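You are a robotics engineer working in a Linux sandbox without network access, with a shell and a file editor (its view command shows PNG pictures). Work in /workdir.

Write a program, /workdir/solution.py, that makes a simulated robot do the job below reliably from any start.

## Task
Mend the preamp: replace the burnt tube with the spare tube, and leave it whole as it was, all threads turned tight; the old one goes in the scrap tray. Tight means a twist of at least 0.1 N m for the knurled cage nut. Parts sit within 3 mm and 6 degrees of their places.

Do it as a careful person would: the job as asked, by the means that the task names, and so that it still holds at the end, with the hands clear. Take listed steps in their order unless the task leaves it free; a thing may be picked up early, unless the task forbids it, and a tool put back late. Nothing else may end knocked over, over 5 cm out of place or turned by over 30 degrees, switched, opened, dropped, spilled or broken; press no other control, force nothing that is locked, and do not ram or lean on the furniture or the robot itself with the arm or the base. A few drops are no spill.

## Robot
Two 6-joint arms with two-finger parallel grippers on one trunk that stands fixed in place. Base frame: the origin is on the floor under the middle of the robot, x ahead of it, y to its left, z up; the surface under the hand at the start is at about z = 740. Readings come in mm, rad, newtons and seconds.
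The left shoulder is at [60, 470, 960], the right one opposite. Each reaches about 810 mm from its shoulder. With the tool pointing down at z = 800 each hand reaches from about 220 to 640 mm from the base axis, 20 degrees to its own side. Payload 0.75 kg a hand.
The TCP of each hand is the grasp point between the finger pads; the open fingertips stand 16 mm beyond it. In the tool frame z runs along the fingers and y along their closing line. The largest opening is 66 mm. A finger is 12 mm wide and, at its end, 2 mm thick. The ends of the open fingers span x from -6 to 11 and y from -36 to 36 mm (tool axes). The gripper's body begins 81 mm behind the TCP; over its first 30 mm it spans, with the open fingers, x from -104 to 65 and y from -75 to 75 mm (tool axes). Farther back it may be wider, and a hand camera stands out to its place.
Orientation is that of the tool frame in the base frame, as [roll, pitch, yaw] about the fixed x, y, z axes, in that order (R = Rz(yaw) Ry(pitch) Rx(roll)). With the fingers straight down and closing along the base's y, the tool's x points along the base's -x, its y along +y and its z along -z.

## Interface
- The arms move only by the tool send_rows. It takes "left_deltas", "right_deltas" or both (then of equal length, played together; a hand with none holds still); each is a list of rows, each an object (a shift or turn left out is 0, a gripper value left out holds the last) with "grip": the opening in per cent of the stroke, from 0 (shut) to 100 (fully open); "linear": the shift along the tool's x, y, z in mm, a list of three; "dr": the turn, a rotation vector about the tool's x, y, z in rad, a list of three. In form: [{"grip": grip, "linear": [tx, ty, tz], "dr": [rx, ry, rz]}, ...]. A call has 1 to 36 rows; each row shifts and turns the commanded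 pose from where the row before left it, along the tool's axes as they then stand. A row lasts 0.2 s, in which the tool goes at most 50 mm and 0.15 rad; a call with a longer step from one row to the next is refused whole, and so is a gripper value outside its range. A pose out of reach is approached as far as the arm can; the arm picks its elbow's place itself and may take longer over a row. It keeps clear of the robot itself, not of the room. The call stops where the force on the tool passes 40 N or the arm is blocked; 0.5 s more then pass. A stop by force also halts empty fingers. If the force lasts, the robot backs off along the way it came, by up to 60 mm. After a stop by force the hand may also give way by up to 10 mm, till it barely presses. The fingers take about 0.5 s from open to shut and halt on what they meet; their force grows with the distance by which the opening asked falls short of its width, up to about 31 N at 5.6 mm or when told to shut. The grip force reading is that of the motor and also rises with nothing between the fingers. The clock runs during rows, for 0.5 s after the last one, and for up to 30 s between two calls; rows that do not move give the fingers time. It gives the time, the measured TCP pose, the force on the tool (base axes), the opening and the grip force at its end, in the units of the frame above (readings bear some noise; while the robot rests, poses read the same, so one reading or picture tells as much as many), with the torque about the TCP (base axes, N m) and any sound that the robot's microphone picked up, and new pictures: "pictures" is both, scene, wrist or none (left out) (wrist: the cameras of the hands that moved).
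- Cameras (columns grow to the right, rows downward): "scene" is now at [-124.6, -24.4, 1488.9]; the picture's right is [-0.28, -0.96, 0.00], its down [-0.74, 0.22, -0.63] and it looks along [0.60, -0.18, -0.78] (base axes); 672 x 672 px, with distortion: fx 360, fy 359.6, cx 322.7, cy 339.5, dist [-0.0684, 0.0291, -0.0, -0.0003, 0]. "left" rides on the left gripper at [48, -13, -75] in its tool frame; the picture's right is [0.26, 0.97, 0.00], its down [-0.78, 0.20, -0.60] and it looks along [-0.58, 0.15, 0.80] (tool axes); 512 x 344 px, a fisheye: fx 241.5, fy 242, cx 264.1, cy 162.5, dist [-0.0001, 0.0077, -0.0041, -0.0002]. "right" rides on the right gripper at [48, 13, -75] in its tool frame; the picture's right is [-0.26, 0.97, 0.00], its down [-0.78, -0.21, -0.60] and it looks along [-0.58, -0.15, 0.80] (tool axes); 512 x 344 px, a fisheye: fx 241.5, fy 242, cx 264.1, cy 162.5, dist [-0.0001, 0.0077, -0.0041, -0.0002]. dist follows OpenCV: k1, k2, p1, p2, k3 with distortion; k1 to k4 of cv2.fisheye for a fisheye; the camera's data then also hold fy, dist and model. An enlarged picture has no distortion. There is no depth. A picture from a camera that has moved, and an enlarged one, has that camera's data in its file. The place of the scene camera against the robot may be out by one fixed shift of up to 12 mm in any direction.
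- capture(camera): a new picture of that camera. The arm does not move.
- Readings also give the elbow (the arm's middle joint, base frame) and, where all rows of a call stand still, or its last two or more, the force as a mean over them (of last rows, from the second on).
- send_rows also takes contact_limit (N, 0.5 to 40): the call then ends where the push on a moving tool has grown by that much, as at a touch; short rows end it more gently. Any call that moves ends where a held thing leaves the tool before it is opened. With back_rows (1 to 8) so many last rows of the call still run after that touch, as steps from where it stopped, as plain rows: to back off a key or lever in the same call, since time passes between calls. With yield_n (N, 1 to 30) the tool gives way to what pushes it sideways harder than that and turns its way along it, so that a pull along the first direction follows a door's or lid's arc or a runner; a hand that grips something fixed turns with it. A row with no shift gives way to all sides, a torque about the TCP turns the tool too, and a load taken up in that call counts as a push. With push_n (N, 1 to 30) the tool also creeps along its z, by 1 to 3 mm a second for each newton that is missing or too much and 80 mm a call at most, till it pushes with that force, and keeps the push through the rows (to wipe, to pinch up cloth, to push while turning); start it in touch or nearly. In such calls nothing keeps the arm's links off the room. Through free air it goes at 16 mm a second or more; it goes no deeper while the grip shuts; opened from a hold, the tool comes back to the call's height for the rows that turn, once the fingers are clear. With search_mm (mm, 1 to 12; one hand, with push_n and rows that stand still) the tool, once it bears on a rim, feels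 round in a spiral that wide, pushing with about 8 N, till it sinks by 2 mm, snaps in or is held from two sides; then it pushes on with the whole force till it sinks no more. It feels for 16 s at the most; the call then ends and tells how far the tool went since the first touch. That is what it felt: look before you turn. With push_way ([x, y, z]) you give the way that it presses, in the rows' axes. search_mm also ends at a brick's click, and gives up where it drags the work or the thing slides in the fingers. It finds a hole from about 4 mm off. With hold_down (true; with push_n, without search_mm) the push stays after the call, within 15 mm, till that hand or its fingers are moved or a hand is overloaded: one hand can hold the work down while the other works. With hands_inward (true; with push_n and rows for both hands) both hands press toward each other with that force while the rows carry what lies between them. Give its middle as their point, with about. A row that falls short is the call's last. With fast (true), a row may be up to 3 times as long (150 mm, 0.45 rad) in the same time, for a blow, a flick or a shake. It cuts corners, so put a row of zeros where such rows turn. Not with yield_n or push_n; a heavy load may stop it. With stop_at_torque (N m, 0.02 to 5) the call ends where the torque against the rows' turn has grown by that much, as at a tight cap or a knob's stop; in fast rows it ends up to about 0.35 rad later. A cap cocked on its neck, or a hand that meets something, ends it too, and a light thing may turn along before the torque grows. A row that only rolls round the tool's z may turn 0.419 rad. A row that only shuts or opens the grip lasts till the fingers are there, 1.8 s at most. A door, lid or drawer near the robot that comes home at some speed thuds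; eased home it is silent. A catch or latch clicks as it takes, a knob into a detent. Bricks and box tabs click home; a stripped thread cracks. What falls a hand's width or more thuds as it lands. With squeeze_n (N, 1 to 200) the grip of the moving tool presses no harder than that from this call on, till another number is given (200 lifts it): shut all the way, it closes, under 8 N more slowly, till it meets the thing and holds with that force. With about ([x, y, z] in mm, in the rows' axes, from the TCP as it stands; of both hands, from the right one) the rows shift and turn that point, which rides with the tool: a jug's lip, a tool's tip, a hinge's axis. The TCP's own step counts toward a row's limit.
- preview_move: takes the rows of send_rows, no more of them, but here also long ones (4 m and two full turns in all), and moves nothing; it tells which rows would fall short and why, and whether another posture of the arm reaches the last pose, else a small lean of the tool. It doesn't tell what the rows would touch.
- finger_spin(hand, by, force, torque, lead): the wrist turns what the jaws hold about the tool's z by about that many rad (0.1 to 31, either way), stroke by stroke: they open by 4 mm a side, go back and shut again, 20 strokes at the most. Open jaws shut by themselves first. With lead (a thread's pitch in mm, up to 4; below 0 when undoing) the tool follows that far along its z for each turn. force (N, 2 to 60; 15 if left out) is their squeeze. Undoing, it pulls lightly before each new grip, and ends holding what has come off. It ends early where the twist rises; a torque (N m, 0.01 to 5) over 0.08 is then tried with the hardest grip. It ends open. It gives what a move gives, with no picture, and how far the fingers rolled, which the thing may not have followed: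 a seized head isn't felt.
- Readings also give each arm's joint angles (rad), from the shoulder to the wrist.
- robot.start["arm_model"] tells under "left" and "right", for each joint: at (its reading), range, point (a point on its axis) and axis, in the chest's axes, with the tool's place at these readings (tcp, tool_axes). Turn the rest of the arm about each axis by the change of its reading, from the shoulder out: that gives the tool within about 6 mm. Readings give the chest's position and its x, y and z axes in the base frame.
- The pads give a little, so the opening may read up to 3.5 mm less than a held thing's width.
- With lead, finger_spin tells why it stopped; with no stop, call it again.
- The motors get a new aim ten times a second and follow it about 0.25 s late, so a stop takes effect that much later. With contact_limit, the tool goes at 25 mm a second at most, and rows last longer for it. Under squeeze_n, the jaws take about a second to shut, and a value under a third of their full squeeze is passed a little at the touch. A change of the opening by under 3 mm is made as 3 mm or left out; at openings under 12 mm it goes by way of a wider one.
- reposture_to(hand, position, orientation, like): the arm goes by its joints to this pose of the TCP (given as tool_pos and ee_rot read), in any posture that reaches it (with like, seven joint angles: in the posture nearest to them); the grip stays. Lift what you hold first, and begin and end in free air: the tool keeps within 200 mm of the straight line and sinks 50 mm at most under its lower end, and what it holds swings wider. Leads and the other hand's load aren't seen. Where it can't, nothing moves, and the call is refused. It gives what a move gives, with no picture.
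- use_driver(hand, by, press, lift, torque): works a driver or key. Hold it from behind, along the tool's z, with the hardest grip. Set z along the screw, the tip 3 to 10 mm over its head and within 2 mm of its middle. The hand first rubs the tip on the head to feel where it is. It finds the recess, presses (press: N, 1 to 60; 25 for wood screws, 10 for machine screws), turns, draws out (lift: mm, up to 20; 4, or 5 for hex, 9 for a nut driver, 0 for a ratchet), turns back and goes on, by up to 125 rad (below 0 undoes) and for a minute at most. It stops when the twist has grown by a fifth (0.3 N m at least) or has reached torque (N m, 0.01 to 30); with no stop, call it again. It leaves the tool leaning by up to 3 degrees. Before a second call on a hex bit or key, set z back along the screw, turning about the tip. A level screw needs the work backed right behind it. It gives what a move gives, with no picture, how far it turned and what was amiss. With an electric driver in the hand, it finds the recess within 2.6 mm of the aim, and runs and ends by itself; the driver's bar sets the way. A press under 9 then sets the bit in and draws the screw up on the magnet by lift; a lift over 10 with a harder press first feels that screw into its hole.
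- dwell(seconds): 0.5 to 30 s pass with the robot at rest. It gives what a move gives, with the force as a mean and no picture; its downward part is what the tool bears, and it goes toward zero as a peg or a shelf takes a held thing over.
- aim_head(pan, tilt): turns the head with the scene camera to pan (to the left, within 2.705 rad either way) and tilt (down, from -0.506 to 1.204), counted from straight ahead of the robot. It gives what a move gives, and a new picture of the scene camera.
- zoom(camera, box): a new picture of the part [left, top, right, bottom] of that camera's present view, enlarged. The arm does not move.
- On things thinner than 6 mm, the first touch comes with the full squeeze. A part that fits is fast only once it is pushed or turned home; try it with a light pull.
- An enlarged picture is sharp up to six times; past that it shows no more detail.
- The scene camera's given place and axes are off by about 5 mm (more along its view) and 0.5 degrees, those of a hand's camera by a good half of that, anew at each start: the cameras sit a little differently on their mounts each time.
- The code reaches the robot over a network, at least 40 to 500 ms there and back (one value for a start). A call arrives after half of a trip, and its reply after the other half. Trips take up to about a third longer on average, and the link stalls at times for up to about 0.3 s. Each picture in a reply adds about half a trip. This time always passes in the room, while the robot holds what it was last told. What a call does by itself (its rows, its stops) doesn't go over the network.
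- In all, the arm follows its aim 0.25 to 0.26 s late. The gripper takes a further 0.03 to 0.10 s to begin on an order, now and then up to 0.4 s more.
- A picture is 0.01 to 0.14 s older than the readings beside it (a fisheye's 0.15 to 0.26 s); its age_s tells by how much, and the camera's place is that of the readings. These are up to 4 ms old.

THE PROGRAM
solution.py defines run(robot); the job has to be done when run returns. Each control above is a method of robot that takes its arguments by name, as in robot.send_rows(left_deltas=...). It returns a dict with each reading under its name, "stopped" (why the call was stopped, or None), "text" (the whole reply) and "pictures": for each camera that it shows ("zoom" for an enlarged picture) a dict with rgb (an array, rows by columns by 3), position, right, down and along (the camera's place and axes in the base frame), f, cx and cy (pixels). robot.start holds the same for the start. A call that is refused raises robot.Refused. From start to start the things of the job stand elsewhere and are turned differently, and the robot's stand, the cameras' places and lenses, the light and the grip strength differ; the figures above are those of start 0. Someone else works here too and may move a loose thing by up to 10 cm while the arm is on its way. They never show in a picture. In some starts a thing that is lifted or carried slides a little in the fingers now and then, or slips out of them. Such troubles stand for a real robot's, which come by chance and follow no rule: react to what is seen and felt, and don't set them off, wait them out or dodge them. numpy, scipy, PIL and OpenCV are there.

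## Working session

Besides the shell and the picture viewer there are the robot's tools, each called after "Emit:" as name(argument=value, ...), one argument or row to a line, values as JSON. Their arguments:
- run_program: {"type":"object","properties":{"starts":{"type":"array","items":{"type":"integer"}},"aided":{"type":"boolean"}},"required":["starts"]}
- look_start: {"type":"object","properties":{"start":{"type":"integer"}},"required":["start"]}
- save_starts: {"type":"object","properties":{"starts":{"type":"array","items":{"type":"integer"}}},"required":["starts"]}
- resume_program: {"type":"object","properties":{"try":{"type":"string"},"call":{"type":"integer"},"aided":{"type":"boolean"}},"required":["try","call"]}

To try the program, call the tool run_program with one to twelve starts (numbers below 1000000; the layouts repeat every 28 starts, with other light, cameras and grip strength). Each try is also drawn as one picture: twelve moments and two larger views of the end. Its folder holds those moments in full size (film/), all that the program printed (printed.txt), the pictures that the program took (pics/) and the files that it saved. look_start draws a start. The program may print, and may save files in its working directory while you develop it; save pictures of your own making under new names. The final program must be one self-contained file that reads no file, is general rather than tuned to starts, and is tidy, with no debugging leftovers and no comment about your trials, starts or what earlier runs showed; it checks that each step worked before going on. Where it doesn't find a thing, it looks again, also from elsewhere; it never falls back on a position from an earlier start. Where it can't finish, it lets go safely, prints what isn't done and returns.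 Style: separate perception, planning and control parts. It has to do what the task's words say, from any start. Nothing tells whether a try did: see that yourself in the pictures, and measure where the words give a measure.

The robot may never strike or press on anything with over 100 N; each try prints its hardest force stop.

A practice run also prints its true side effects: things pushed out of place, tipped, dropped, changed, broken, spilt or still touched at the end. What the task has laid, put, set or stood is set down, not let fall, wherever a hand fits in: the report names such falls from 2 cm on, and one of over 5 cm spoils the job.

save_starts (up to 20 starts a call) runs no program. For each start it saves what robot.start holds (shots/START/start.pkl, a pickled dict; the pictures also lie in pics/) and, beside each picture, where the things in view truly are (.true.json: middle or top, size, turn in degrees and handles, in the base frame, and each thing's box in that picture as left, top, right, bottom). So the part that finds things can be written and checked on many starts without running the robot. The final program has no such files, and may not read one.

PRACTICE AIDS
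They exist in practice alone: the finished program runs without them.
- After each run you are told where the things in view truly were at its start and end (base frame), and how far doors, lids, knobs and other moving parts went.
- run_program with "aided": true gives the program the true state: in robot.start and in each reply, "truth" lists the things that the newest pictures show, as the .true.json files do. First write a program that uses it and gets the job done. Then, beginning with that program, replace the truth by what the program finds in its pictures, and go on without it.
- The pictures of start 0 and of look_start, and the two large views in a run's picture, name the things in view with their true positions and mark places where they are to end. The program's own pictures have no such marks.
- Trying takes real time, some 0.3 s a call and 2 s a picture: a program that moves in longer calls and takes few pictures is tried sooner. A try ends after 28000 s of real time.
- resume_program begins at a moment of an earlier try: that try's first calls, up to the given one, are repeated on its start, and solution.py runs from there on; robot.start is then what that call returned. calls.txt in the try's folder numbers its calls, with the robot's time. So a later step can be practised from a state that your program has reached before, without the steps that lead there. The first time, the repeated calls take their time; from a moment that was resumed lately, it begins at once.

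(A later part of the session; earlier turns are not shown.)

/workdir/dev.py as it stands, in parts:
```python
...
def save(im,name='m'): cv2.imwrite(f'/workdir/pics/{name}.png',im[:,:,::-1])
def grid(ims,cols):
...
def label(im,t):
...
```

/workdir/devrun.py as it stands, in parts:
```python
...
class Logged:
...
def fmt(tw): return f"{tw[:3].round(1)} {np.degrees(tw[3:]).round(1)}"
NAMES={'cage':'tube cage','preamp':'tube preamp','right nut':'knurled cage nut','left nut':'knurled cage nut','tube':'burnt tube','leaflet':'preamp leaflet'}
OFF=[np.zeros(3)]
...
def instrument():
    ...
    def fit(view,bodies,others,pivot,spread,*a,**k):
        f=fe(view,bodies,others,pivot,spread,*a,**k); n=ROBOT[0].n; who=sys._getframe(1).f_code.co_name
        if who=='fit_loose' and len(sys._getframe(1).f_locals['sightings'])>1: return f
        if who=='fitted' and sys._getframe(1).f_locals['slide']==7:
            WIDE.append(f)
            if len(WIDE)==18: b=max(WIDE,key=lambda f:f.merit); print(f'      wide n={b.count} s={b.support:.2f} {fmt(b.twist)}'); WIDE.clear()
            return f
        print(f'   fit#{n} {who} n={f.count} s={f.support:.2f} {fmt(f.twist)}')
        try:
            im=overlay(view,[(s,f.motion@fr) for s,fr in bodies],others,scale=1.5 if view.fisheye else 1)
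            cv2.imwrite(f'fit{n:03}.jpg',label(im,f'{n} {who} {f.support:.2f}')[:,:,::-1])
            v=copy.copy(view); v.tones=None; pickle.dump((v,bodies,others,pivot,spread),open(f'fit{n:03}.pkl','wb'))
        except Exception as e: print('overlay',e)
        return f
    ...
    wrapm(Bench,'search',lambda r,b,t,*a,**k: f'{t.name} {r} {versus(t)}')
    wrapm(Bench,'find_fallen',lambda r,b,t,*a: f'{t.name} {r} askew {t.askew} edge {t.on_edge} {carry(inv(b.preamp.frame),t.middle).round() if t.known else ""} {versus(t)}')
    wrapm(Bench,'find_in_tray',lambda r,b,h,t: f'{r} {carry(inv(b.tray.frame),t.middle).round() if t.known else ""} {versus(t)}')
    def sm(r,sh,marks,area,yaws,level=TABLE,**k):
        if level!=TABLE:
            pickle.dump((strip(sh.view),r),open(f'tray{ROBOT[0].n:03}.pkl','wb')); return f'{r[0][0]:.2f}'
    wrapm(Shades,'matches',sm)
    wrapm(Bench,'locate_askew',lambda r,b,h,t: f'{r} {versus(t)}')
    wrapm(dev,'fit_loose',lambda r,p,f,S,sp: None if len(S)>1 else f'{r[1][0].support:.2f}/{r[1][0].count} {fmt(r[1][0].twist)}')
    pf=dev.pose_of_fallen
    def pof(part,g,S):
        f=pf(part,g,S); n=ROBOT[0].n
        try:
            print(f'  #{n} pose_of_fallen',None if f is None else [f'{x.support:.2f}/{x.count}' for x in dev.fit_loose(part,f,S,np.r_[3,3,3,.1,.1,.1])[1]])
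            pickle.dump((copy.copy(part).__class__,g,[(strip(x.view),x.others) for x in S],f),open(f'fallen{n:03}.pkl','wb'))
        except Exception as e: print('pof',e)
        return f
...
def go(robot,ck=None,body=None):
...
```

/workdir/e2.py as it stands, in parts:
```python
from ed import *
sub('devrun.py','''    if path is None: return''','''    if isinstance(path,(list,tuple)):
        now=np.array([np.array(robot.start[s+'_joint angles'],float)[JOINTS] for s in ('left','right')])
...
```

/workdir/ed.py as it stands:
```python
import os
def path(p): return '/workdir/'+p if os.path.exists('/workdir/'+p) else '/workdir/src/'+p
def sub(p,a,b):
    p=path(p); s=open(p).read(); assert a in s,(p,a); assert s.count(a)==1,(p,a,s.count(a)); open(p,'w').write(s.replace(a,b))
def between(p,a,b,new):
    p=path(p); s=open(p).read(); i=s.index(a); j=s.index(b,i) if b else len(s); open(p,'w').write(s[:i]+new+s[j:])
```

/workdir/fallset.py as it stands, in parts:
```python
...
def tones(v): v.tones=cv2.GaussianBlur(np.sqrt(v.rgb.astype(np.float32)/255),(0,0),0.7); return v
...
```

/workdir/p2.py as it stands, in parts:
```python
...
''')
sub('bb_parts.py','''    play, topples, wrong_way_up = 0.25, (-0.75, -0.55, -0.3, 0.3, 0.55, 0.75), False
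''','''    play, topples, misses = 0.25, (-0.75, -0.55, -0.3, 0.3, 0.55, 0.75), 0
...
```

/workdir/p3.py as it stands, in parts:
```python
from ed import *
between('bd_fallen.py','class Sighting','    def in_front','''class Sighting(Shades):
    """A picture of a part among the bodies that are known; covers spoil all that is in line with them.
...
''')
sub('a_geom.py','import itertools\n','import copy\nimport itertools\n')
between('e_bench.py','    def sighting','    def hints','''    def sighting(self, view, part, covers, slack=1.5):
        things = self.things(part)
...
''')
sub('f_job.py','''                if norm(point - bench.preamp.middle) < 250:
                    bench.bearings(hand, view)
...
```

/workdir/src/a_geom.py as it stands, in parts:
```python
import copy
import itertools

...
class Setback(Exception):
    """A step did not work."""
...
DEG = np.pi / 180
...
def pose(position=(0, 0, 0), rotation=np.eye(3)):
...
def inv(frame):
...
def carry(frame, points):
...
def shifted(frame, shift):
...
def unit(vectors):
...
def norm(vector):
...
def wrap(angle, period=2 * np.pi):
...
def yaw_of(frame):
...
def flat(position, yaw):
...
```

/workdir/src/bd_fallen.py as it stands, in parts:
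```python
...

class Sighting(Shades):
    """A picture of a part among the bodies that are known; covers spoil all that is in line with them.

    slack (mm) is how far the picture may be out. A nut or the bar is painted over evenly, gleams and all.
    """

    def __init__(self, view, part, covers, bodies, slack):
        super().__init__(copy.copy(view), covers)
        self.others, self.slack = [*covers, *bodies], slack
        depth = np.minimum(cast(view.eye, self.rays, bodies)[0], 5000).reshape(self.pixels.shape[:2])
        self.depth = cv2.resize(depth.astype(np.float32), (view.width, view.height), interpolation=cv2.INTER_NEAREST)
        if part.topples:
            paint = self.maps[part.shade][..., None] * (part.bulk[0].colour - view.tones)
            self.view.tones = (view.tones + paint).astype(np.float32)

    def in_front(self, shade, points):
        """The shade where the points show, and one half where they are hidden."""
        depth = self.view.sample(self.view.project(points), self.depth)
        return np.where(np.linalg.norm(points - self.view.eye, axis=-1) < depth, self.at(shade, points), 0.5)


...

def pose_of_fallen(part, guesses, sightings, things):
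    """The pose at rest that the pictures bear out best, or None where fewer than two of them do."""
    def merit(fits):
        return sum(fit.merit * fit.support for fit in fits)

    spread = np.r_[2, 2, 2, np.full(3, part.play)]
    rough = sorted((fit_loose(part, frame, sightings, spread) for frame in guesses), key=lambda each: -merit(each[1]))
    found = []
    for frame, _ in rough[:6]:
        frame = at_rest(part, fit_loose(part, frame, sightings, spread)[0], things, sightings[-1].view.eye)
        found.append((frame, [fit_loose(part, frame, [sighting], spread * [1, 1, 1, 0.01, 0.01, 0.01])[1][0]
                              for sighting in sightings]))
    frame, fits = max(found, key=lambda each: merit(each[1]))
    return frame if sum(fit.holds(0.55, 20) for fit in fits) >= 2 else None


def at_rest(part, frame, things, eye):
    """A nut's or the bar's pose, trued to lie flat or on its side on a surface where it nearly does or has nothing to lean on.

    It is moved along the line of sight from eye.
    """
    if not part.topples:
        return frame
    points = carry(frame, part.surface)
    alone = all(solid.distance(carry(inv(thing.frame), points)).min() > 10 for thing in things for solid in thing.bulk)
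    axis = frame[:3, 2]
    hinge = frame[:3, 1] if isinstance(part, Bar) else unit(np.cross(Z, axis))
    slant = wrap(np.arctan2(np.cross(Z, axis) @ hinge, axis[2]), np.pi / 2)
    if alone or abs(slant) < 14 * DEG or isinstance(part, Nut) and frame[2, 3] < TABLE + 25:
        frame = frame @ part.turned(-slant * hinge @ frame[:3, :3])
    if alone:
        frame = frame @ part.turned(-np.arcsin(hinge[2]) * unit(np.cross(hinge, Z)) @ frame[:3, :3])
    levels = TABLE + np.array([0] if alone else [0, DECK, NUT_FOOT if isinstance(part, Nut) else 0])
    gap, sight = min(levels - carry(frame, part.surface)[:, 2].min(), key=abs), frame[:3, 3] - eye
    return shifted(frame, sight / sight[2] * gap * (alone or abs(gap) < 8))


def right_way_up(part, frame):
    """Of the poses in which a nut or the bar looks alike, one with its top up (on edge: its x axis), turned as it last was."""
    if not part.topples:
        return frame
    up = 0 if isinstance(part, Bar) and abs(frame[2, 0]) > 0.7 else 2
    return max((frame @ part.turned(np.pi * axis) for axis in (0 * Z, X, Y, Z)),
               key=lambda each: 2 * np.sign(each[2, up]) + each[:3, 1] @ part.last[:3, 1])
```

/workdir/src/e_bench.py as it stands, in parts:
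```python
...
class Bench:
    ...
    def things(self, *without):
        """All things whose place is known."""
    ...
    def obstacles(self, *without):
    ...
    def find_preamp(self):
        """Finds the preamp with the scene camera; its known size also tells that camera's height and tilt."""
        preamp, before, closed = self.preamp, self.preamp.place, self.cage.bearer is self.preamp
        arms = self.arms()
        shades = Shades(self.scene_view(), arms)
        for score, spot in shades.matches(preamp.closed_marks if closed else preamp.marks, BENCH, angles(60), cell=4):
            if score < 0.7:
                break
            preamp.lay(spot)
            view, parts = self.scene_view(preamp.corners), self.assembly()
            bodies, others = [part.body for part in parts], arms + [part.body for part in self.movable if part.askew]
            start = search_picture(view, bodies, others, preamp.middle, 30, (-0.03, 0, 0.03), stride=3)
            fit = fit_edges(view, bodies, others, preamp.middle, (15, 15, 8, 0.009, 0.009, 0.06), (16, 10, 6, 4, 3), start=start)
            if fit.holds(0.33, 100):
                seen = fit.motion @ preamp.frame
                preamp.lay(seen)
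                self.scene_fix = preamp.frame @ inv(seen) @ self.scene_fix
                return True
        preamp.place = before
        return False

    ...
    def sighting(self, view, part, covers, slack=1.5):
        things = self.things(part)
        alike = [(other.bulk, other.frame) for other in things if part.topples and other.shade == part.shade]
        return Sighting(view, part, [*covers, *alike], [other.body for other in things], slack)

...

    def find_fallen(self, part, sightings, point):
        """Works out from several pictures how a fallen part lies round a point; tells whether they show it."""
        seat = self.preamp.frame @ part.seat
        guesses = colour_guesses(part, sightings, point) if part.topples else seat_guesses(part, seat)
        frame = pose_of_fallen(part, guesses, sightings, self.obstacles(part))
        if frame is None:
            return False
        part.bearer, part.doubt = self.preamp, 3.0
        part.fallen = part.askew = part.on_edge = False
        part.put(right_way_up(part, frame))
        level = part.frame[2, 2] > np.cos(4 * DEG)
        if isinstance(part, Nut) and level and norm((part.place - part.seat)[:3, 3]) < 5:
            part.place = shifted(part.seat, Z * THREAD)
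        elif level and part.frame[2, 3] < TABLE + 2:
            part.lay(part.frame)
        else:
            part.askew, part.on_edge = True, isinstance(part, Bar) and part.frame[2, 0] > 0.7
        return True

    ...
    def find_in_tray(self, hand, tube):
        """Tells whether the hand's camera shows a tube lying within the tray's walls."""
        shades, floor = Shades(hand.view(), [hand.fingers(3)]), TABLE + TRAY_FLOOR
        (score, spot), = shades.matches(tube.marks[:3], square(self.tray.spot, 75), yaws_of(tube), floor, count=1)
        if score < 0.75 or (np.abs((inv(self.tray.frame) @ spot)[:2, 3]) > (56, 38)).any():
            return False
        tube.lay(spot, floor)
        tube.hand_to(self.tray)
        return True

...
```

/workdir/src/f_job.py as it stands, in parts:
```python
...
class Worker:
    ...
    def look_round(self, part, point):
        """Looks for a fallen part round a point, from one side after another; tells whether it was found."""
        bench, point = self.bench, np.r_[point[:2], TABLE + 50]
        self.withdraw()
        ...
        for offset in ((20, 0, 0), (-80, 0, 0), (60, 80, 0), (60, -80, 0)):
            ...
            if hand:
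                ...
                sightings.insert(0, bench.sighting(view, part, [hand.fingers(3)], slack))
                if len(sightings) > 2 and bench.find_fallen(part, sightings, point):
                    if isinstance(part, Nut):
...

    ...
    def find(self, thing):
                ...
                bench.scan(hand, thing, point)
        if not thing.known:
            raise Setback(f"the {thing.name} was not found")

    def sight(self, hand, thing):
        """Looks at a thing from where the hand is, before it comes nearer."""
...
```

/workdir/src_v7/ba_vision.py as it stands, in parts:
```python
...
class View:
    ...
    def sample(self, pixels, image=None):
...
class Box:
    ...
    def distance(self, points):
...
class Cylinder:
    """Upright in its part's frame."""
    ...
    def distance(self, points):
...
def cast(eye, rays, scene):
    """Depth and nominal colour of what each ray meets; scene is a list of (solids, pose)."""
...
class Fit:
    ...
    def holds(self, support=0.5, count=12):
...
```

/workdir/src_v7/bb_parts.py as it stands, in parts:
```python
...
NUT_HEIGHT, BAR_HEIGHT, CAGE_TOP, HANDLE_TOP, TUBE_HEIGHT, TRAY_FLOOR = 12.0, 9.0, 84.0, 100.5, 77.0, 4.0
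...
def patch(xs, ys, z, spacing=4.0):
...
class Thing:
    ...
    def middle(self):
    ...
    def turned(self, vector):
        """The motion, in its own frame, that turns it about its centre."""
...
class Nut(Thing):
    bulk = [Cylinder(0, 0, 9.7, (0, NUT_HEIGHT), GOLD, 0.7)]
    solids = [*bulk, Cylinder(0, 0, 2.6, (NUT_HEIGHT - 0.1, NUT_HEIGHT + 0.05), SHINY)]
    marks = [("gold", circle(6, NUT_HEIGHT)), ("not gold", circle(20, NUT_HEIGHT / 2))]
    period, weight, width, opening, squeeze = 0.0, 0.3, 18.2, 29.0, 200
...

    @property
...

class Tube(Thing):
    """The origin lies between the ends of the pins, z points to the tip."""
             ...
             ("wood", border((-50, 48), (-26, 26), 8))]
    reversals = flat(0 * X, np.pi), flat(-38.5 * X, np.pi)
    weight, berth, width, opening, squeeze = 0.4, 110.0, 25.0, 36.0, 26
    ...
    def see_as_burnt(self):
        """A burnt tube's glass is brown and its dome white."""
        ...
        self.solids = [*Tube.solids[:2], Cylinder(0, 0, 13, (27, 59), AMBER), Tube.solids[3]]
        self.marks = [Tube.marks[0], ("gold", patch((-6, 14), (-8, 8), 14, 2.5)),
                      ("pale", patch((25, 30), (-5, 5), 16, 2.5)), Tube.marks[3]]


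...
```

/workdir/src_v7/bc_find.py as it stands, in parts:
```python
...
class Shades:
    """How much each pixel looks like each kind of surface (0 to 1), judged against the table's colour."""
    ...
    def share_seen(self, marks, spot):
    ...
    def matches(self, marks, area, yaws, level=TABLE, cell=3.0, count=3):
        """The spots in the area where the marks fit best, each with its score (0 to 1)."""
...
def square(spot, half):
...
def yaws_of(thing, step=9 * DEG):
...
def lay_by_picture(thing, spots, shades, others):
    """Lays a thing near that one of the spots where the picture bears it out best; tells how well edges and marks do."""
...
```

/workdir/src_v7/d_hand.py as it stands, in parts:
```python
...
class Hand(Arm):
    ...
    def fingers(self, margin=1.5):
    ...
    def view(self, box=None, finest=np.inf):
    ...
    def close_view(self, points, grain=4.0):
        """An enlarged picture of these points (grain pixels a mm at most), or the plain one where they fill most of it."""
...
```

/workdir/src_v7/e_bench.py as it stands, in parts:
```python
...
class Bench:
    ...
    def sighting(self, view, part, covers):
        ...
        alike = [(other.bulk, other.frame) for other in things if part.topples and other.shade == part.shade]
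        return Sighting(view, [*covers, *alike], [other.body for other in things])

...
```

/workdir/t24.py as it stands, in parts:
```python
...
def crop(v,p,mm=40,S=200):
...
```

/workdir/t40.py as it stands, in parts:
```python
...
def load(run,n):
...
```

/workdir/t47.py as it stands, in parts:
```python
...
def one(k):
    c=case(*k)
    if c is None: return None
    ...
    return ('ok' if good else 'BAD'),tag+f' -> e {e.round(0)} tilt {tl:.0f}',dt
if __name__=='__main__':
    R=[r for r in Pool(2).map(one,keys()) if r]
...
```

View /workdir/pics/m.png

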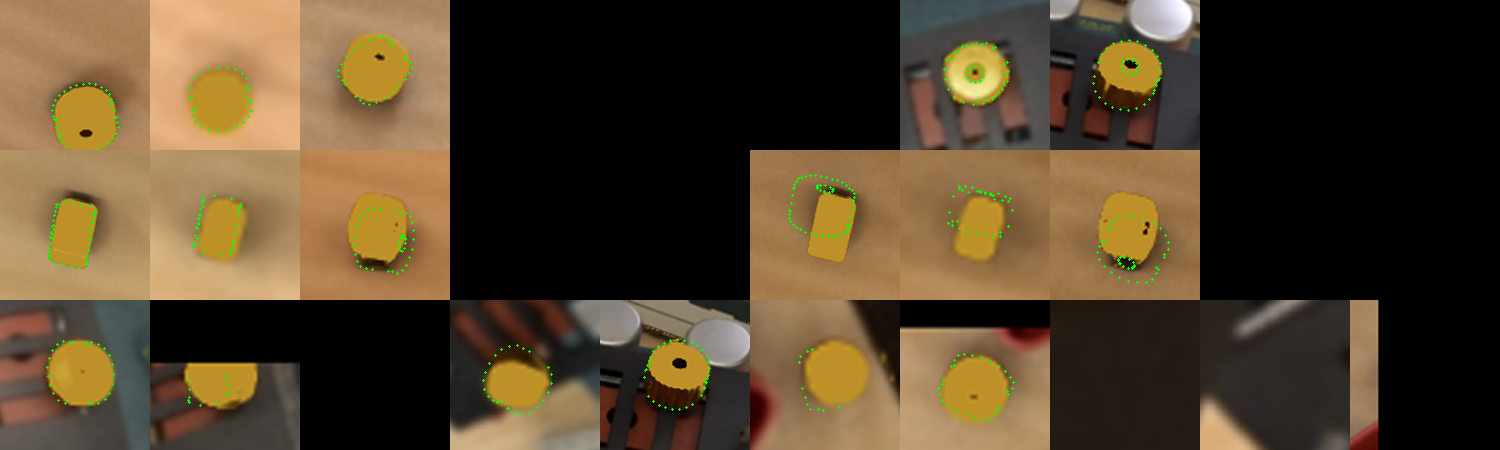

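```bash
cd /workdir; cat > p4.py <<'E'
from ed import *
sub('bb_parts.py','''    solids = [*bulk, Cylinder(0, 0, 2.6, (NUT_HEIGHT - 0.1, NUT_HEIGHT + 0.05), SHINY)]
''','''    solids = [*bulk, *(Cylinder(0, 0, 2.6, (face - 0.05, face + 0.05), SHINY) for face in (0, NUT_HEIGHT))]
''')
sub('bd_fallen.py','''        if part.topples:
            paint = self.maps[part.shade][..., None] * (part.bulk[0].colour - view.tones)
''','''        if part.topples and os.environ.get('P'):
            paint = self.maps[part.shade][..., None] * np.minimum(part.bulk[0].colour - view.tones, 0)
''')
E
python p4.py; sed -i 's/^    c=case(\*k)/    if len(sys.argv)>2 and not re.search(sys.argv[2],f"{k[0]}:{k[1]}:{k[2]}"): return None\n    c=case(*k)/' t47.py
SEL='038.*nut0|:(207|122|969|135|718|134|170|320|1140|118|154|614|783|1051|112|178|265|640)$'
python t47.py Nut "$SEL"; echo; P=1 python t47.py Nut "$SEL"
```

```text
BAD 038:56:nut0 Nut v5 z881 tilt 180 -> e [-1.  1.  3.] tilt 19
BAD 038:57:nut0 Nut v5 z886 tilt 0 -> e [ 5. -0. -5.] tilt 0
BAD 038:58:nut0 Nut v5 z881 tilt 180 -> e [-2.  1.  3.] tilt 17
BAD 038:62:nut0 Nut v5 z885 tilt 90 -> e [-0.  3.  1.] tilt 69
BAD 038:65:nut0 Nut v5 z746 tilt 180 -> e [1. 0. 9.] tilt 0
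BAD 044:84:134 Nut v3 z881 tilt 180 -> e [1. 1. 2.] tilt 17
{'ok': 24, 'BAD': 6, 'NONE': 0} time 4.2 7.0

BAD 038:56:nut0 Nut v5 z881 tilt 180 -> e [-1.  1.  3.] tilt 19
BAD 038:57:nut0 Nut v5 z886 tilt 0 -> e [ 5. -1. -5.] tilt 0
BAD 038:62:nut0 Nut v5 z885 tilt 90 -> e [8. 2. 1.] tilt 75
BAD 038:65:nut0 Nut v5 z746 tilt 180 -> e [-1. -0. 12.] tilt 0
BAD 044:84:134 Nut v3 z881 tilt 180 -> e [-0.  2.  4.] tilt 28
{'ok': 25, 'BAD': 5, 'NONE': 0} time 4.4 6.9
```

```bash
cd /workdir; cat > p5.py <<'E'
from ed import *
between('bd_fallen.py','class Sighting','    def in_front','''class Sighting(Shades):
    """A picture, out by slack mm, with the bodies that are known to stand in it; covers spoil all that is in line with them."""

    def __init__(self, view, covers, bodies, slack):
        super().__init__(view, covers)
        self.others, self.slack = [*covers, *bodies], slack
        depth = np.minimum(cast(view.eye, self.rays, bodies)[0], 5000).reshape(self.pixels.shape[:2])
        self.depth = cv2.resize(depth.astype(np.float32), (view.width, view.height), interpolation=cv2.INTER_NEAREST)

''')
sub('a_geom.py','import copy\n','')
sub('e_bench.py','Sighting(view, part, [*covers','Sighting(view, [*covers')
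between('bd_fallen.py','def at_rest','def right_way_up','''def at_rest(part, frame, things, eye):
    """A nut's or the bar's pose, trued to lie flat or on its side, and on a surface, where it nearly does.

    With nothing to lean on it lies on the table, where the line of sight from eye takes it.
    """
    if not part.topples:
        return frame
    points, axis = carry(frame, part.surface), frame[:3, 2]
    on_table = isinstance(part, Nut) and frame[2, 3] < TABLE + 25 or all(
        solid.distance(carry(inv(thing.frame), points)).min() > 10 for thing in things for solid in thing.bulk)
    hinge = frame[:3, 1] if isinstance(part, Bar) else unit(np.cross(Z, axis))
    slant = wrap(np.arctan2(np.cross(Z, axis) @ hinge, axis[2]), np.pi / 2)
    if on_table or abs(slant) < 14 * DEG:
        frame = frame @ part.turned(-slant * hinge @ frame[:3, :3])
    if on_table:
        frame = frame @ part.turned(-np.arcsin(hinge[2]) * unit(np.cross(hinge, Z)) @ frame[:3, :3])
    height, sight = carry(frame, part.surface)[:, 2].min() - TABLE, frame[:3, 3] - eye
    if on_table:
        return shifted(frame, -height * sight / sight[2])
    gap = min(np.array([0, DECK, NUT_FOOT if isinstance(part, Nut) else 0]) - height, key=abs)
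    return shifted(frame, Z * gap * (abs(gap) < 8))


''')
E
python p5.py; time python t47.py
```

```text
BAD 038:56:nut0 Nut v5 z881 tilt 180 -> e [-1.  1.  3.] tilt 20
BAD 038:58:nut0 Nut v5 z881 tilt 180 -> e [-1.  0.  3.] tilt 17
NONE 038:58:tube Tube v5 z754 tilt 93
BAD 038:60:bar Bar v5 z802 tilt 90 -> e [ 2. -1.  1.] tilt 62
NONE 038:62:nut0 Nut v5 z885 tilt 90
NONE 038:62:tube Tube v5 z754 tilt 93
NONE 038:66:nut1 Nut v5 z796 tilt 0
NONE 038:66:tube Tube v5 z754 tilt 93
NONE 044:68:202 Nut v3 z796 tilt 0
BAD 044:68:206 Nut v4 z796 tilt 0 -> e [ 1. -0.  3.] tilt 19
BAD 044:69:968 Nut v3 z750 tilt 90 -> e [-6. -2. -0.] tilt 90
BAD 044:84:134 Nut v3 z881 tilt 180 -> e [2. 1. 2.] tilt 17
BAD 044:86:133 Nut v3 z885 tilt 90 -> e [ 1. -0. -0.] tilt 28
BAD 044:87:117 Nut v3 z885 tilt 90 -> e [3. 3. 1.] tilt 68
NONE 044:87:758 Nut v3 z746 tilt 180
NONE 044:87:762 Nut v4 z746 tilt 180
NONE 044:92:156 Nut v3 z746 tilt 0
NONE 044:92:160 Nut v4 z746 tilt 0
NONE 044:92:165 Nut v5 z746 tilt 0
BAD 044:92:264 Nut v3 z885 tilt 90 -> e [-1.  1.  1.] tilt 56
{'ok': 78, 'BAD': 9, 'NONE': 11} time 4.7 11.7
real	4m10.084s
user	8m4.057s
sys	0m3.449s
```

```bash
cd /workdir; cat > p6.py <<'E'
from ed import *
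sub('bd_fallen.py','def pose_of_fallen(part, guesses, sightings, things):','def pose_of_fallen(part, guesses, sightings, things, support):')
sub('bd_fallen.py','fit.holds(0.55, 20) for fit in fits','fit.holds(support, 20) for fit in fits')
sub('e_bench.py','def find_fallen(self, part, sightings, point):','def find_fallen(self, part, sightings, point, support=0.55):')
sub('e_bench.py','sightings, self.obstacles(part))','sightings, self.obstacles(part), support)')
between('f_job.py','                if len(sightings) > 2 and bench.find_fallen','        return False','''                if len(sightings) > 2 and isinstance(part, Nut) and bench.find_fallen(part, sightings, point, 0.4):
                    sightings[0] = bench.sighting(hand.close_view(part.corners, 2.5), part, [hand.fingers(3)], slack)
                if len(sightings) > 2 and bench.find_fallen(part, sightings, point):
                    return True
''')
sub('f_job.py','''        if not thing.known:
            raise Setback(f"the {thing.name} was not found")
''','''        if not thing.known:
            thing.fallen = thing.tumbled
            raise Setback(f"the {thing.name} was not found")
''')
sub('devrun.py','''    def pof(part,g,S):
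        f=pf(part,g,S)''','''    def pof(part,g,S,*a):
        f=pf(part,g,S,*a)''')
sub('devrun.py',"if who=='fit_loose' and len(sys._getframe(1).f_locals['sightings'])>1: return f","if who=='fit_loose' and sys._getframe(3).f_code.co_name!='locate_askew': return f")
sub('devrun.py',"None if len(S)>1 else","None if sys._getframe(2).f_code.co_name!='locate_askew' else")
sub('devrun.py',"'tube':'burnt tube',","'tube':'burnt tube',")
E
python p6.py; sed -n '/def look_round/,/def sight/p' src/f_job.py; grep -n "marks\[:3\]" src/*.py; ls runs/044_*/tray*.pkl | head -20; cat t42.py | head -40
```

```text
    def look_round(self, part, point):
        """Looks for a fallen part round a point, from one side after another; tells whether it was found."""
        bench, point = self.bench, np.r_[point[:2], TABLE + 50]
        self.withdraw()
        sightings = [bench.sighting(bench.scene_view(point + lattice((-120, 120), (-130, 130), (-50, 90), 300)), part, bench.arms())]
        for offset in ((20, 0, 0), (-80, 0, 0), (60, 80, 0), (60, -80, 0)):
            hand = self.look_from_above(point + offset)
            if hand:
                view = hand.view()
                slack = 1.5 if norm(point - bench.preamp.middle) < 250 and bench.bearings(hand, view) else 5.0
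                sightings.insert(0, bench.sighting(view, part, [hand.fingers(3)], slack))
                if len(sightings) > 2 and isinstance(part, Nut) and bench.find_fallen(part, sightings, point, 0.4):
                    sightings[0] = bench.sighting(hand.close_view(part.corners, 2.5), part, [hand.fingers(3)], slack)
                if len(sightings) > 2 and bench.find_fallen(part, sightings, point):
                    return True
        return False

    def look_in_tray(self, tube):
        """Looks into the tray from one side and then another; tells whether the tube lies in it."""
        for offset in (0, -70):
            hand = self.look_from_above(self.bench.tray.middle + X * offset)
            if hand and self.bench.find_in_tray(hand, tube):
                return True
        return False

    def find_fallen(self, part):
        """Looks for a part where it fell; a nut or the bar, which may lie on its side, also where its colour shows."""
        bench, point = self.bench, part.last[:3, 3]
        if part in bench.tubes and bench.tray.known and norm(point - bench.tray.middle) < 200 and self.look_in_tray(part):
            part.fallen = False
            return
        if (part.topples or bench.over_seat(part)) and self.look_round(part, point):
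            return
        if part.topples:
            self.withdraw()
            if any(self.look_round(part, hint) for hint in bench.hints(part)):
                return
        if part.known:
            part.lose()
        part.fallen = False

    def find(self, thing):
        """Makes sure of a thing's place: by the scene camera, else by the hands' cameras from several sides."""
        bench = self.bench
        if thing.fallen:
            self.find_fallen(thing)
        bench.survey()
        if thing.place is None and not all(map(self.at_home, self.hands)):
            self.withdraw()
            bench.survey()
        near = bench.preamp.middle * Y if thing.last is None else thing.last[:3, 3]
        points = lattice((200, 560), (-260, 580), TABLE, 210)
        for point in sorted(points, key=lambda point: norm((point - near)[:2]))[:8]:
            hand = None if thing.known else self.look_from_above(point)
            if hand:
                bench.scan(hand, thing, point)
        if not thing.known:
            thing.fallen = thing.tumbled
            raise Setback(f"the {thing.name} was not found")

    def sight(self, hand, thing):
src/e_bench.py:145:        (score, spot), = shades.matches(tube.marks[:3], square(self.tray.spot, 75), yaws_of(tube), floor, count=1)
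runs/044_start69/tray335.pkl
runs/044_start84/tray341.pkl
runs/044_start85/tray245.pkl
runs/044_start86/tray378.pkl
runs/044_start87/tray320.pkl
runs/044_start88/tray278.pkl
runs/044_start89/tray440.pkl
runs/044_start90/tray246.pkl
runs/044_start91/tray344.pkl
runs/044_start92/tray396.pkl
runs/044_start93/tray275.pkl
from t40 import *
import t24
cls,g,S,f=load('044_start91',279); v=S[-1][0]
ims=[t24.crop(v,np.array([325,-5,754.]),60,500)]
for r in ('044_start90','044_start93','044_start84','044_start92'):
    L=open(f'runs/{r}/log.txt').read().split('===== scrap')[1].split('=====')[0]
    n=[l.split()[0][4:] for l in L.split('\n') if ' fitted ' in l][-1]
    ims.append(cv2.resize(cv2.imread(f'runs/{r}/fit{int(n):03}.jpg')[:,:,::-1],(500,500)))
v,r=pickle.load(open(glob.glob('runs/044_start90/tray*.pkl')[0],'rb')); ims.append(t24.crop(v,r[0][1][:3,3],80,500))
save(grid(ims,3))
```

```bash
cd /workdir; cat > t50.py <<'E'
from fallset import *
B=Tube('b'); B.see_as_burnt(); G=Tube('g')
for f in sorted(glob.glob('runs/044_*/tray*.pkl')):
    v,r=pickle.load(open(f,'rb')); tones(v); sh=Shades(v); spot=r[0][1]; row=[]
    for m in (G.marks[:3],B.marks[:3],[B.marks[0],('not red',patch((-6,28),(-7,7),14,2.5))]):
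        (sc,sp),=sh.matches(m,square(spot,50),yaws_of(G),TABLE+4,count=1)
        row.append(f'{sc:.2f} d{norm((sp-spot)[:2,3]):.0f} a{np.degrees(wrap(yaw_of(sp)-yaw_of(spot))):.0f} '+str([round(float(sh.at(s,carry(sp,p)[None]).mean()),2) for s,p in m]))
    print(f[9:16],' | '.join(row))
for k in [('038','58','tube'),('038','62','tube'),('038','66','tube')]:
    w,part,views,t=t24.sample(k[1],k[2]); b=w.bench; part.see_as_burnt(); part.last=b.preamp.frame@part.seat; part.bearer=part.place=None
    for kind,v,cov in views:
        sh=Shades(v,cov+[(o.bulk,o.frame) for o in b.things(part) if o.middle[2]>TABLE+40])
        R=sh.matches(part.marks,square(pose(t['at']),220),yaws_of(part),count=2)
        s,c=lay_by_picture(part,[R[0][1],*(R[0][1]@r for r in part.reversals)],sh,[o.body for o in b.things(part)])
        print(k[1],kind,[(round(sc,2),round(norm(sp[:2,3]-t['at'][:2]))) for sc,sp in R],f'lay {s:.2f} {c:.2f} e{norm(part.middle[:2]-t["at"][:2]):.0f} seen {sh.share_seen(part.marks,part.spot):.2f}')
        part.place=None
E
python t50.py
```

```text
start69 0.92 d36 a162 [0.77, 1.0, 1.0] | 0.55 d35 a126 [0.74, 0.29, 0.88] | 0.82 d34 a126 [0.76, 0.87]
start84 0.89 d1 a0 [0.71, 1.0, 1.0] | 0.29 d35 a90 [0.58, 0.04, 0.96] | 0.76 d32 a90 [0.68, 0.88]
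start85 0.91 d4 a9 [0.77, 1.0, 1.0] | 0.58 d4 a18 [0.78, 0.26, 1.0] | 0.85 d4 a18 [0.78, 0.91]
start86 0.86 d2 a0 [0.65, 1.0, 1.0] | 0.51 d9 a36 [0.72, 0.26, 0.69] | 0.79 d9 a36 [0.72, 0.89]
start87 0.94 d1 a0 [0.85, 1.0, 1.0] | 0.46 d5 a9 [0.82, 0.12, 0.89] | 0.88 d3 a9 [0.84, 0.96]
start88 0.97 d4 a9 [0.93, 1.0, 1.0] | 0.63 d2 a9 [0.86, 0.3, 0.98] | 0.91 d4 a9 [0.93, 0.91]
start89 0.98 d5 a-9 [0.94, 1.0, 1.0] | 0.00 d20 a-81 [0.43, 0.0, 0.47] | 0.90 d27 a-99 [0.83, 0.99]
start90 0.96 d1 a0 [0.86, 1.0, 1.0] | 0.68 d2 a9 [0.84, 0.42, 1.0] | 0.90 d4 a9 [0.85, 0.94]
start91 0.99 d7 a-27 [0.98, 1.0, 1.0] | 0.00 d26 a81 [0.81, 0.0, 0.19] | 0.90 d25 a72 [0.86, 0.96]
start92 0.91 d6 a18 [0.83, 0.92, 1.0] | 0.46 d15 a36 [0.73, 0.16, 0.94] | 0.89 d13 a36 [0.87, 0.93]
start93 0.91 d1 a0 [0.73, 1.0, 1.0] | 0.56 d7 a-27 [0.59, 0.3, 0.88] | 0.82 d10 a-18 [0.75, 0.93]
58 wide [(0.55, 9), (0.52, 137)] lay 0.83 0.39 e2 seen 1.00
58 zoom [(0.46, 255), (0.46, 195)] lay 0.44 0.64 e256 seen 0.17
58 left [(0.54, 190), (0.51, 231)] lay 0.85 0.67 e187 seen 0.45
58 left [(0.48, 92), (0.47, 94)] lay 0.22 0.65 e94 seen 0.20
58 right [(0.47, 121), (0.46, 256)] lay 0.35 0.52 e115 seen 0.34
58 right [(0.47, 133), (0.47, 163)] lay 0.27 0.64 e129 seen 0.31
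62 wide [(0.56, 6), (0.53, 194)] lay 0.77 0.46 e1 seen 0.98
62 zoom [(0.75, 4), (0.54, 38)] lay 0.75 0.68 e1 seen 0.85
62 left [(0.57, 6), (0.49, 129)] lay 0.85 0.51 e3 seen 1.00
62 left [(0.64, 6), (0.52, 47)] lay 0.84 0.58 e2 seen 0.90
62 right [(0.58, 2), (0.52, 206)] lay 0.92 0.53 e4 seen 0.96
62 right [(0.68, 2), (0.51, 74)] lay 0.89 0.69 e1 seen 1.00
66 wide [(0.6, 2), (0.53, 220)] lay 0.75 0.58 e1 seen 0.98
66 zoom [(0.79, 5), (0.48, 41)] lay 0.84 0.78 e1 seen 0.85
66 left [(0.73, 7), (0.51, 187)] lay 0.73 0.62 e1 seen 1.00
66 left [(0.67, 4), (0.5, 207)] lay 0.69 0.50 e3 seen 0.97
66 right [(0.57, 2), (0.54, 214)] lay 0.87 0.55 e1 seen 0.92
66 right [(0.67, 2), (0.55, 214)] lay 0.88 0.69 e0 seen 1.00
```

```bash
cd /workdir; cat > t51.py <<'E'
from fallset import *
def burnt_cases():
    B=Tube('b'); B.see_as_burnt()
    for s in ('58','62','66'):
        w,part,views,t=t24.sample(s,'tube')
        for kind,v,cov in views:
            if s=='58' and kind!='wide': continue
            if kind in('wide','zoom','right'): yield f'{s}{kind}',v,t['at'],Shades(v,cov) 
    for s,n,at in (('91',279,(325,-5,754.)),):
        cls,g,V,f=pickle.load(open(f'runs/044_start{s}/fallen{n:03}.pkl','rb'))
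        for v,o in (V[-1],V[0]): yield s,tones(v),np.array(at),Shades(v,o[:1])
if __name__=='__main__':
    ims=[]
    for tag,v,at,sh in list(burnt_cases())[::2][:6]:
        for k in (None,'dark','dim','gold','pale','wood','brown','red'):
            u=copy.copy(v)
            if k: u.rgb=np.repeat((255*sh.maps[k])[...,None],3,2).astype(np.uint8)
            ims.append(label(t24.crop(u,at,55,170),k or tag))
    save(grid(ims,8))
E
python t51.py
```

```text
(no output)
```

View /workdir/pics/m.png

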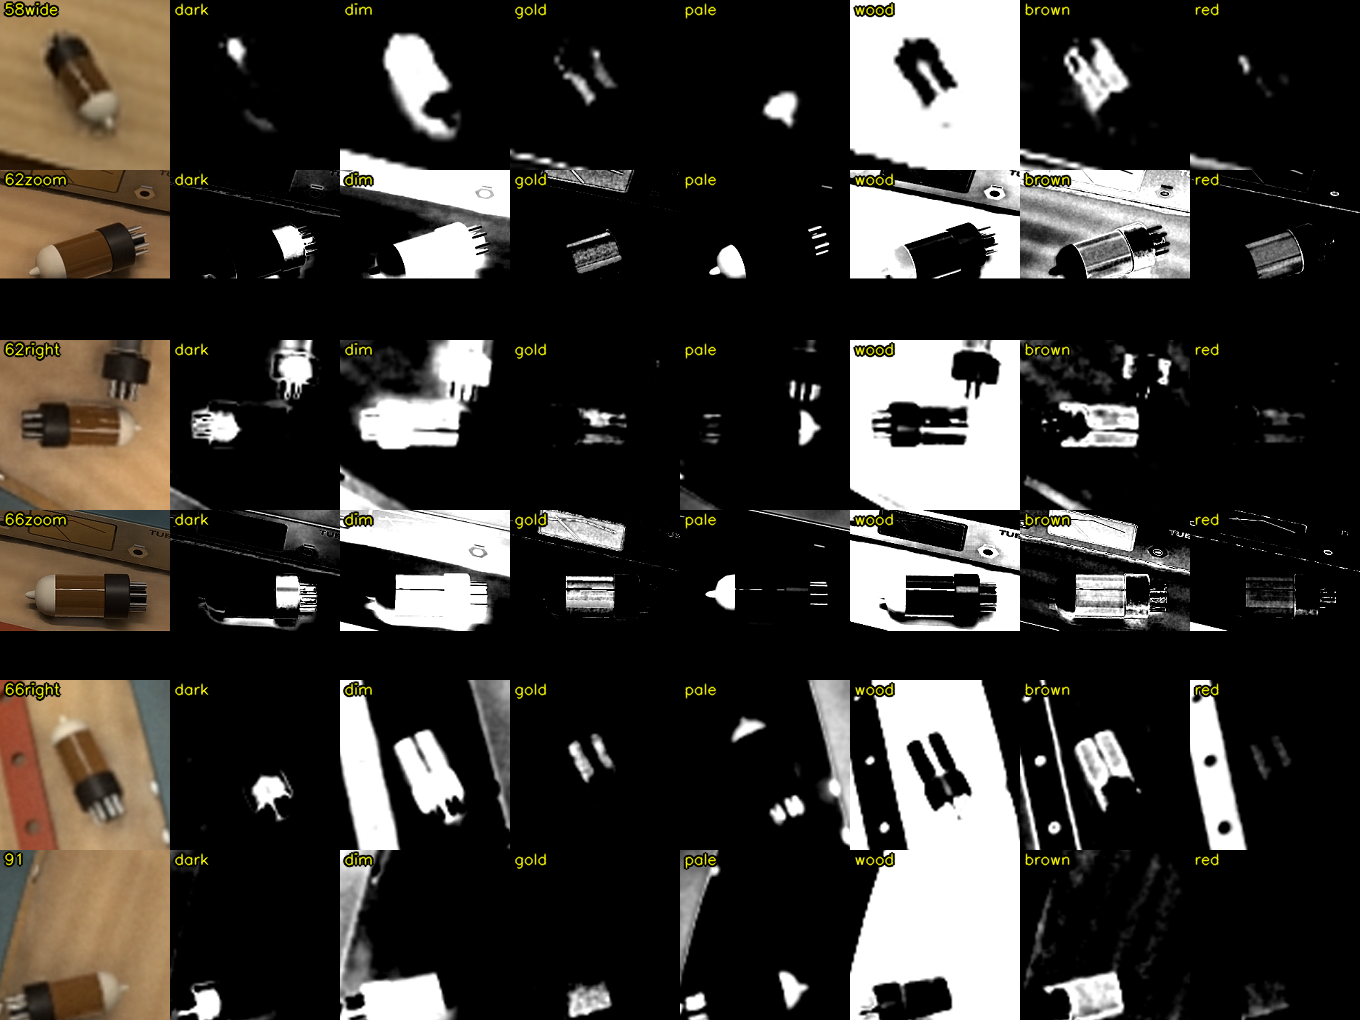

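```bash
cd /workdir; cat > p7.py <<'E'
from ed import *
sub('bb_parts.py','''        self.marks = [Tube.marks[0], ("gold", patch((-6, 14), (-8, 8), 14, 2.5)),
                      ("pale", patch((25, 30), (-5, 5), 16, 2.5)), Tube.marks[3]]
''','''        self.marks = [("dim", patch((-24, 14), (-8, 8), 14, 2.5)), self.burnt_marks[1], Tube.marks[3]]
''')
sub('bb_parts.py','''    reversals = flat(0 * X''','''    burnt_marks = [marks[0], ("pale", patch((25, 30), (-4, 4), 18, 2.5))]
    reversals = flat(0 * X''')
sub('e_bench.py','tube.marks[:3]','tube.burnt_marks')
sub('e_bench.py','''Tells whether the hand's camera shows a tube lying''','''Tells whether the hand's camera shows the burnt tube lying''')
E
python p7.py; sed -i "s/for m in (G.marks\[:3\],B.marks\[:3\],.*/for m in (B.burnt_marks,):/" t50.py; python t50.py | cut -c1-100
```

```text
start69 0.83 d34 a126 [0.76, 0.96]
start84 0.81 d32 a90 [0.68, 1.0]
start85 0.89 d4 a18 [0.78, 1.0]
start86 0.79 d11 a45 [0.68, 0.99]
start87 0.90 d3 a9 [0.84, 1.0]
start88 0.96 d4 a9 [0.93, 1.0]
start89 0.64 d24 a-99 [0.76, 0.52]
start90 0.92 d4 a9 [0.85, 1.0]
start91 0.48 d24 a81 [0.78, 0.29]
start92 0.92 d13 a36 [0.87, 1.0]
start93 0.80 d13 a-27 [0.72, 0.99]
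58 wide [(1.0, 7), (0.64, 130)] lay 0.85 0.92 e2 seen 1.00
58 zoom [(0.65, 129), (0.63, 221)] lay 0.22 0.67 e136 seen 0.59
58 left [(0.67, 132), (0.66, 229)] lay 0.24 0.76 e139 seen 0.75
58 left [(0.83, 5), (0.7, 47)] lay 0.82 0.85 e5 seen 0.58
58 right [(0.63, 171), (0.58, 172)] lay 0.54 0.00 e176 seen 0.85
58 right [(0.63, 145), (0.56, 228)] lay 0.50 0.73 e142 seen 0.73
62 wide [(0.97, 4), (0.94, 38)] lay 0.76 0.95 e1 seen 0.98
62 zoom [(0.91, 5), (0.69, 11)] lay 0.75 0.94 e1 seen 0.86
62 left [(0.99, 6), (0.96, 40)] lay 0.85 0.97 e3 seen 1.00
62 left [(0.95, 37), (0.91, 4)] lay 0.96 0.21 e63 seen 1.00
62 right [(0.82, 5), (0.76, 28)] lay 0.91 0.82 e4 seen 0.96
62 right [(0.96, 2), (0.86, 34)] lay 0.89 0.97 e1 seen 1.00
66 wide [(0.95, 2), (0.85, 34)] lay 0.87 0.96 e3 seen 0.98
66 zoom [(0.93, 1), (0.64, 38)] lay 0.84 0.92 e0 seen 0.86
66 left [(0.94, 4), (0.83, 45)] lay 0.72 0.90 e1 seen 1.00
66 left [(0.96, 2), (0.85, 13)] lay 0.69 0.91 e3 seen 0.97
66 right [(0.79, 5), (0.77, 34)] lay 0.87 0.83 e1 seen 0.92
66 right [(0.9, 6), (0.89, 2)] lay 0.88 0.92 e0 seen 1.00
```

```bash
cd /workdir; python - <<'E'
from ed import *
sub('e_bench.py','if score < 0.75 or (np.abs((inv(self.tray','if score < 0.65 or (np.abs((inv(self.tray')
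E
cat > solution.py <<'E'
import sys; sys.path.insert(0,'/workdir')
from devrun import go
def run(robot): go(robot)
E
python -c "import devrun"
```

```text
(no output)
```

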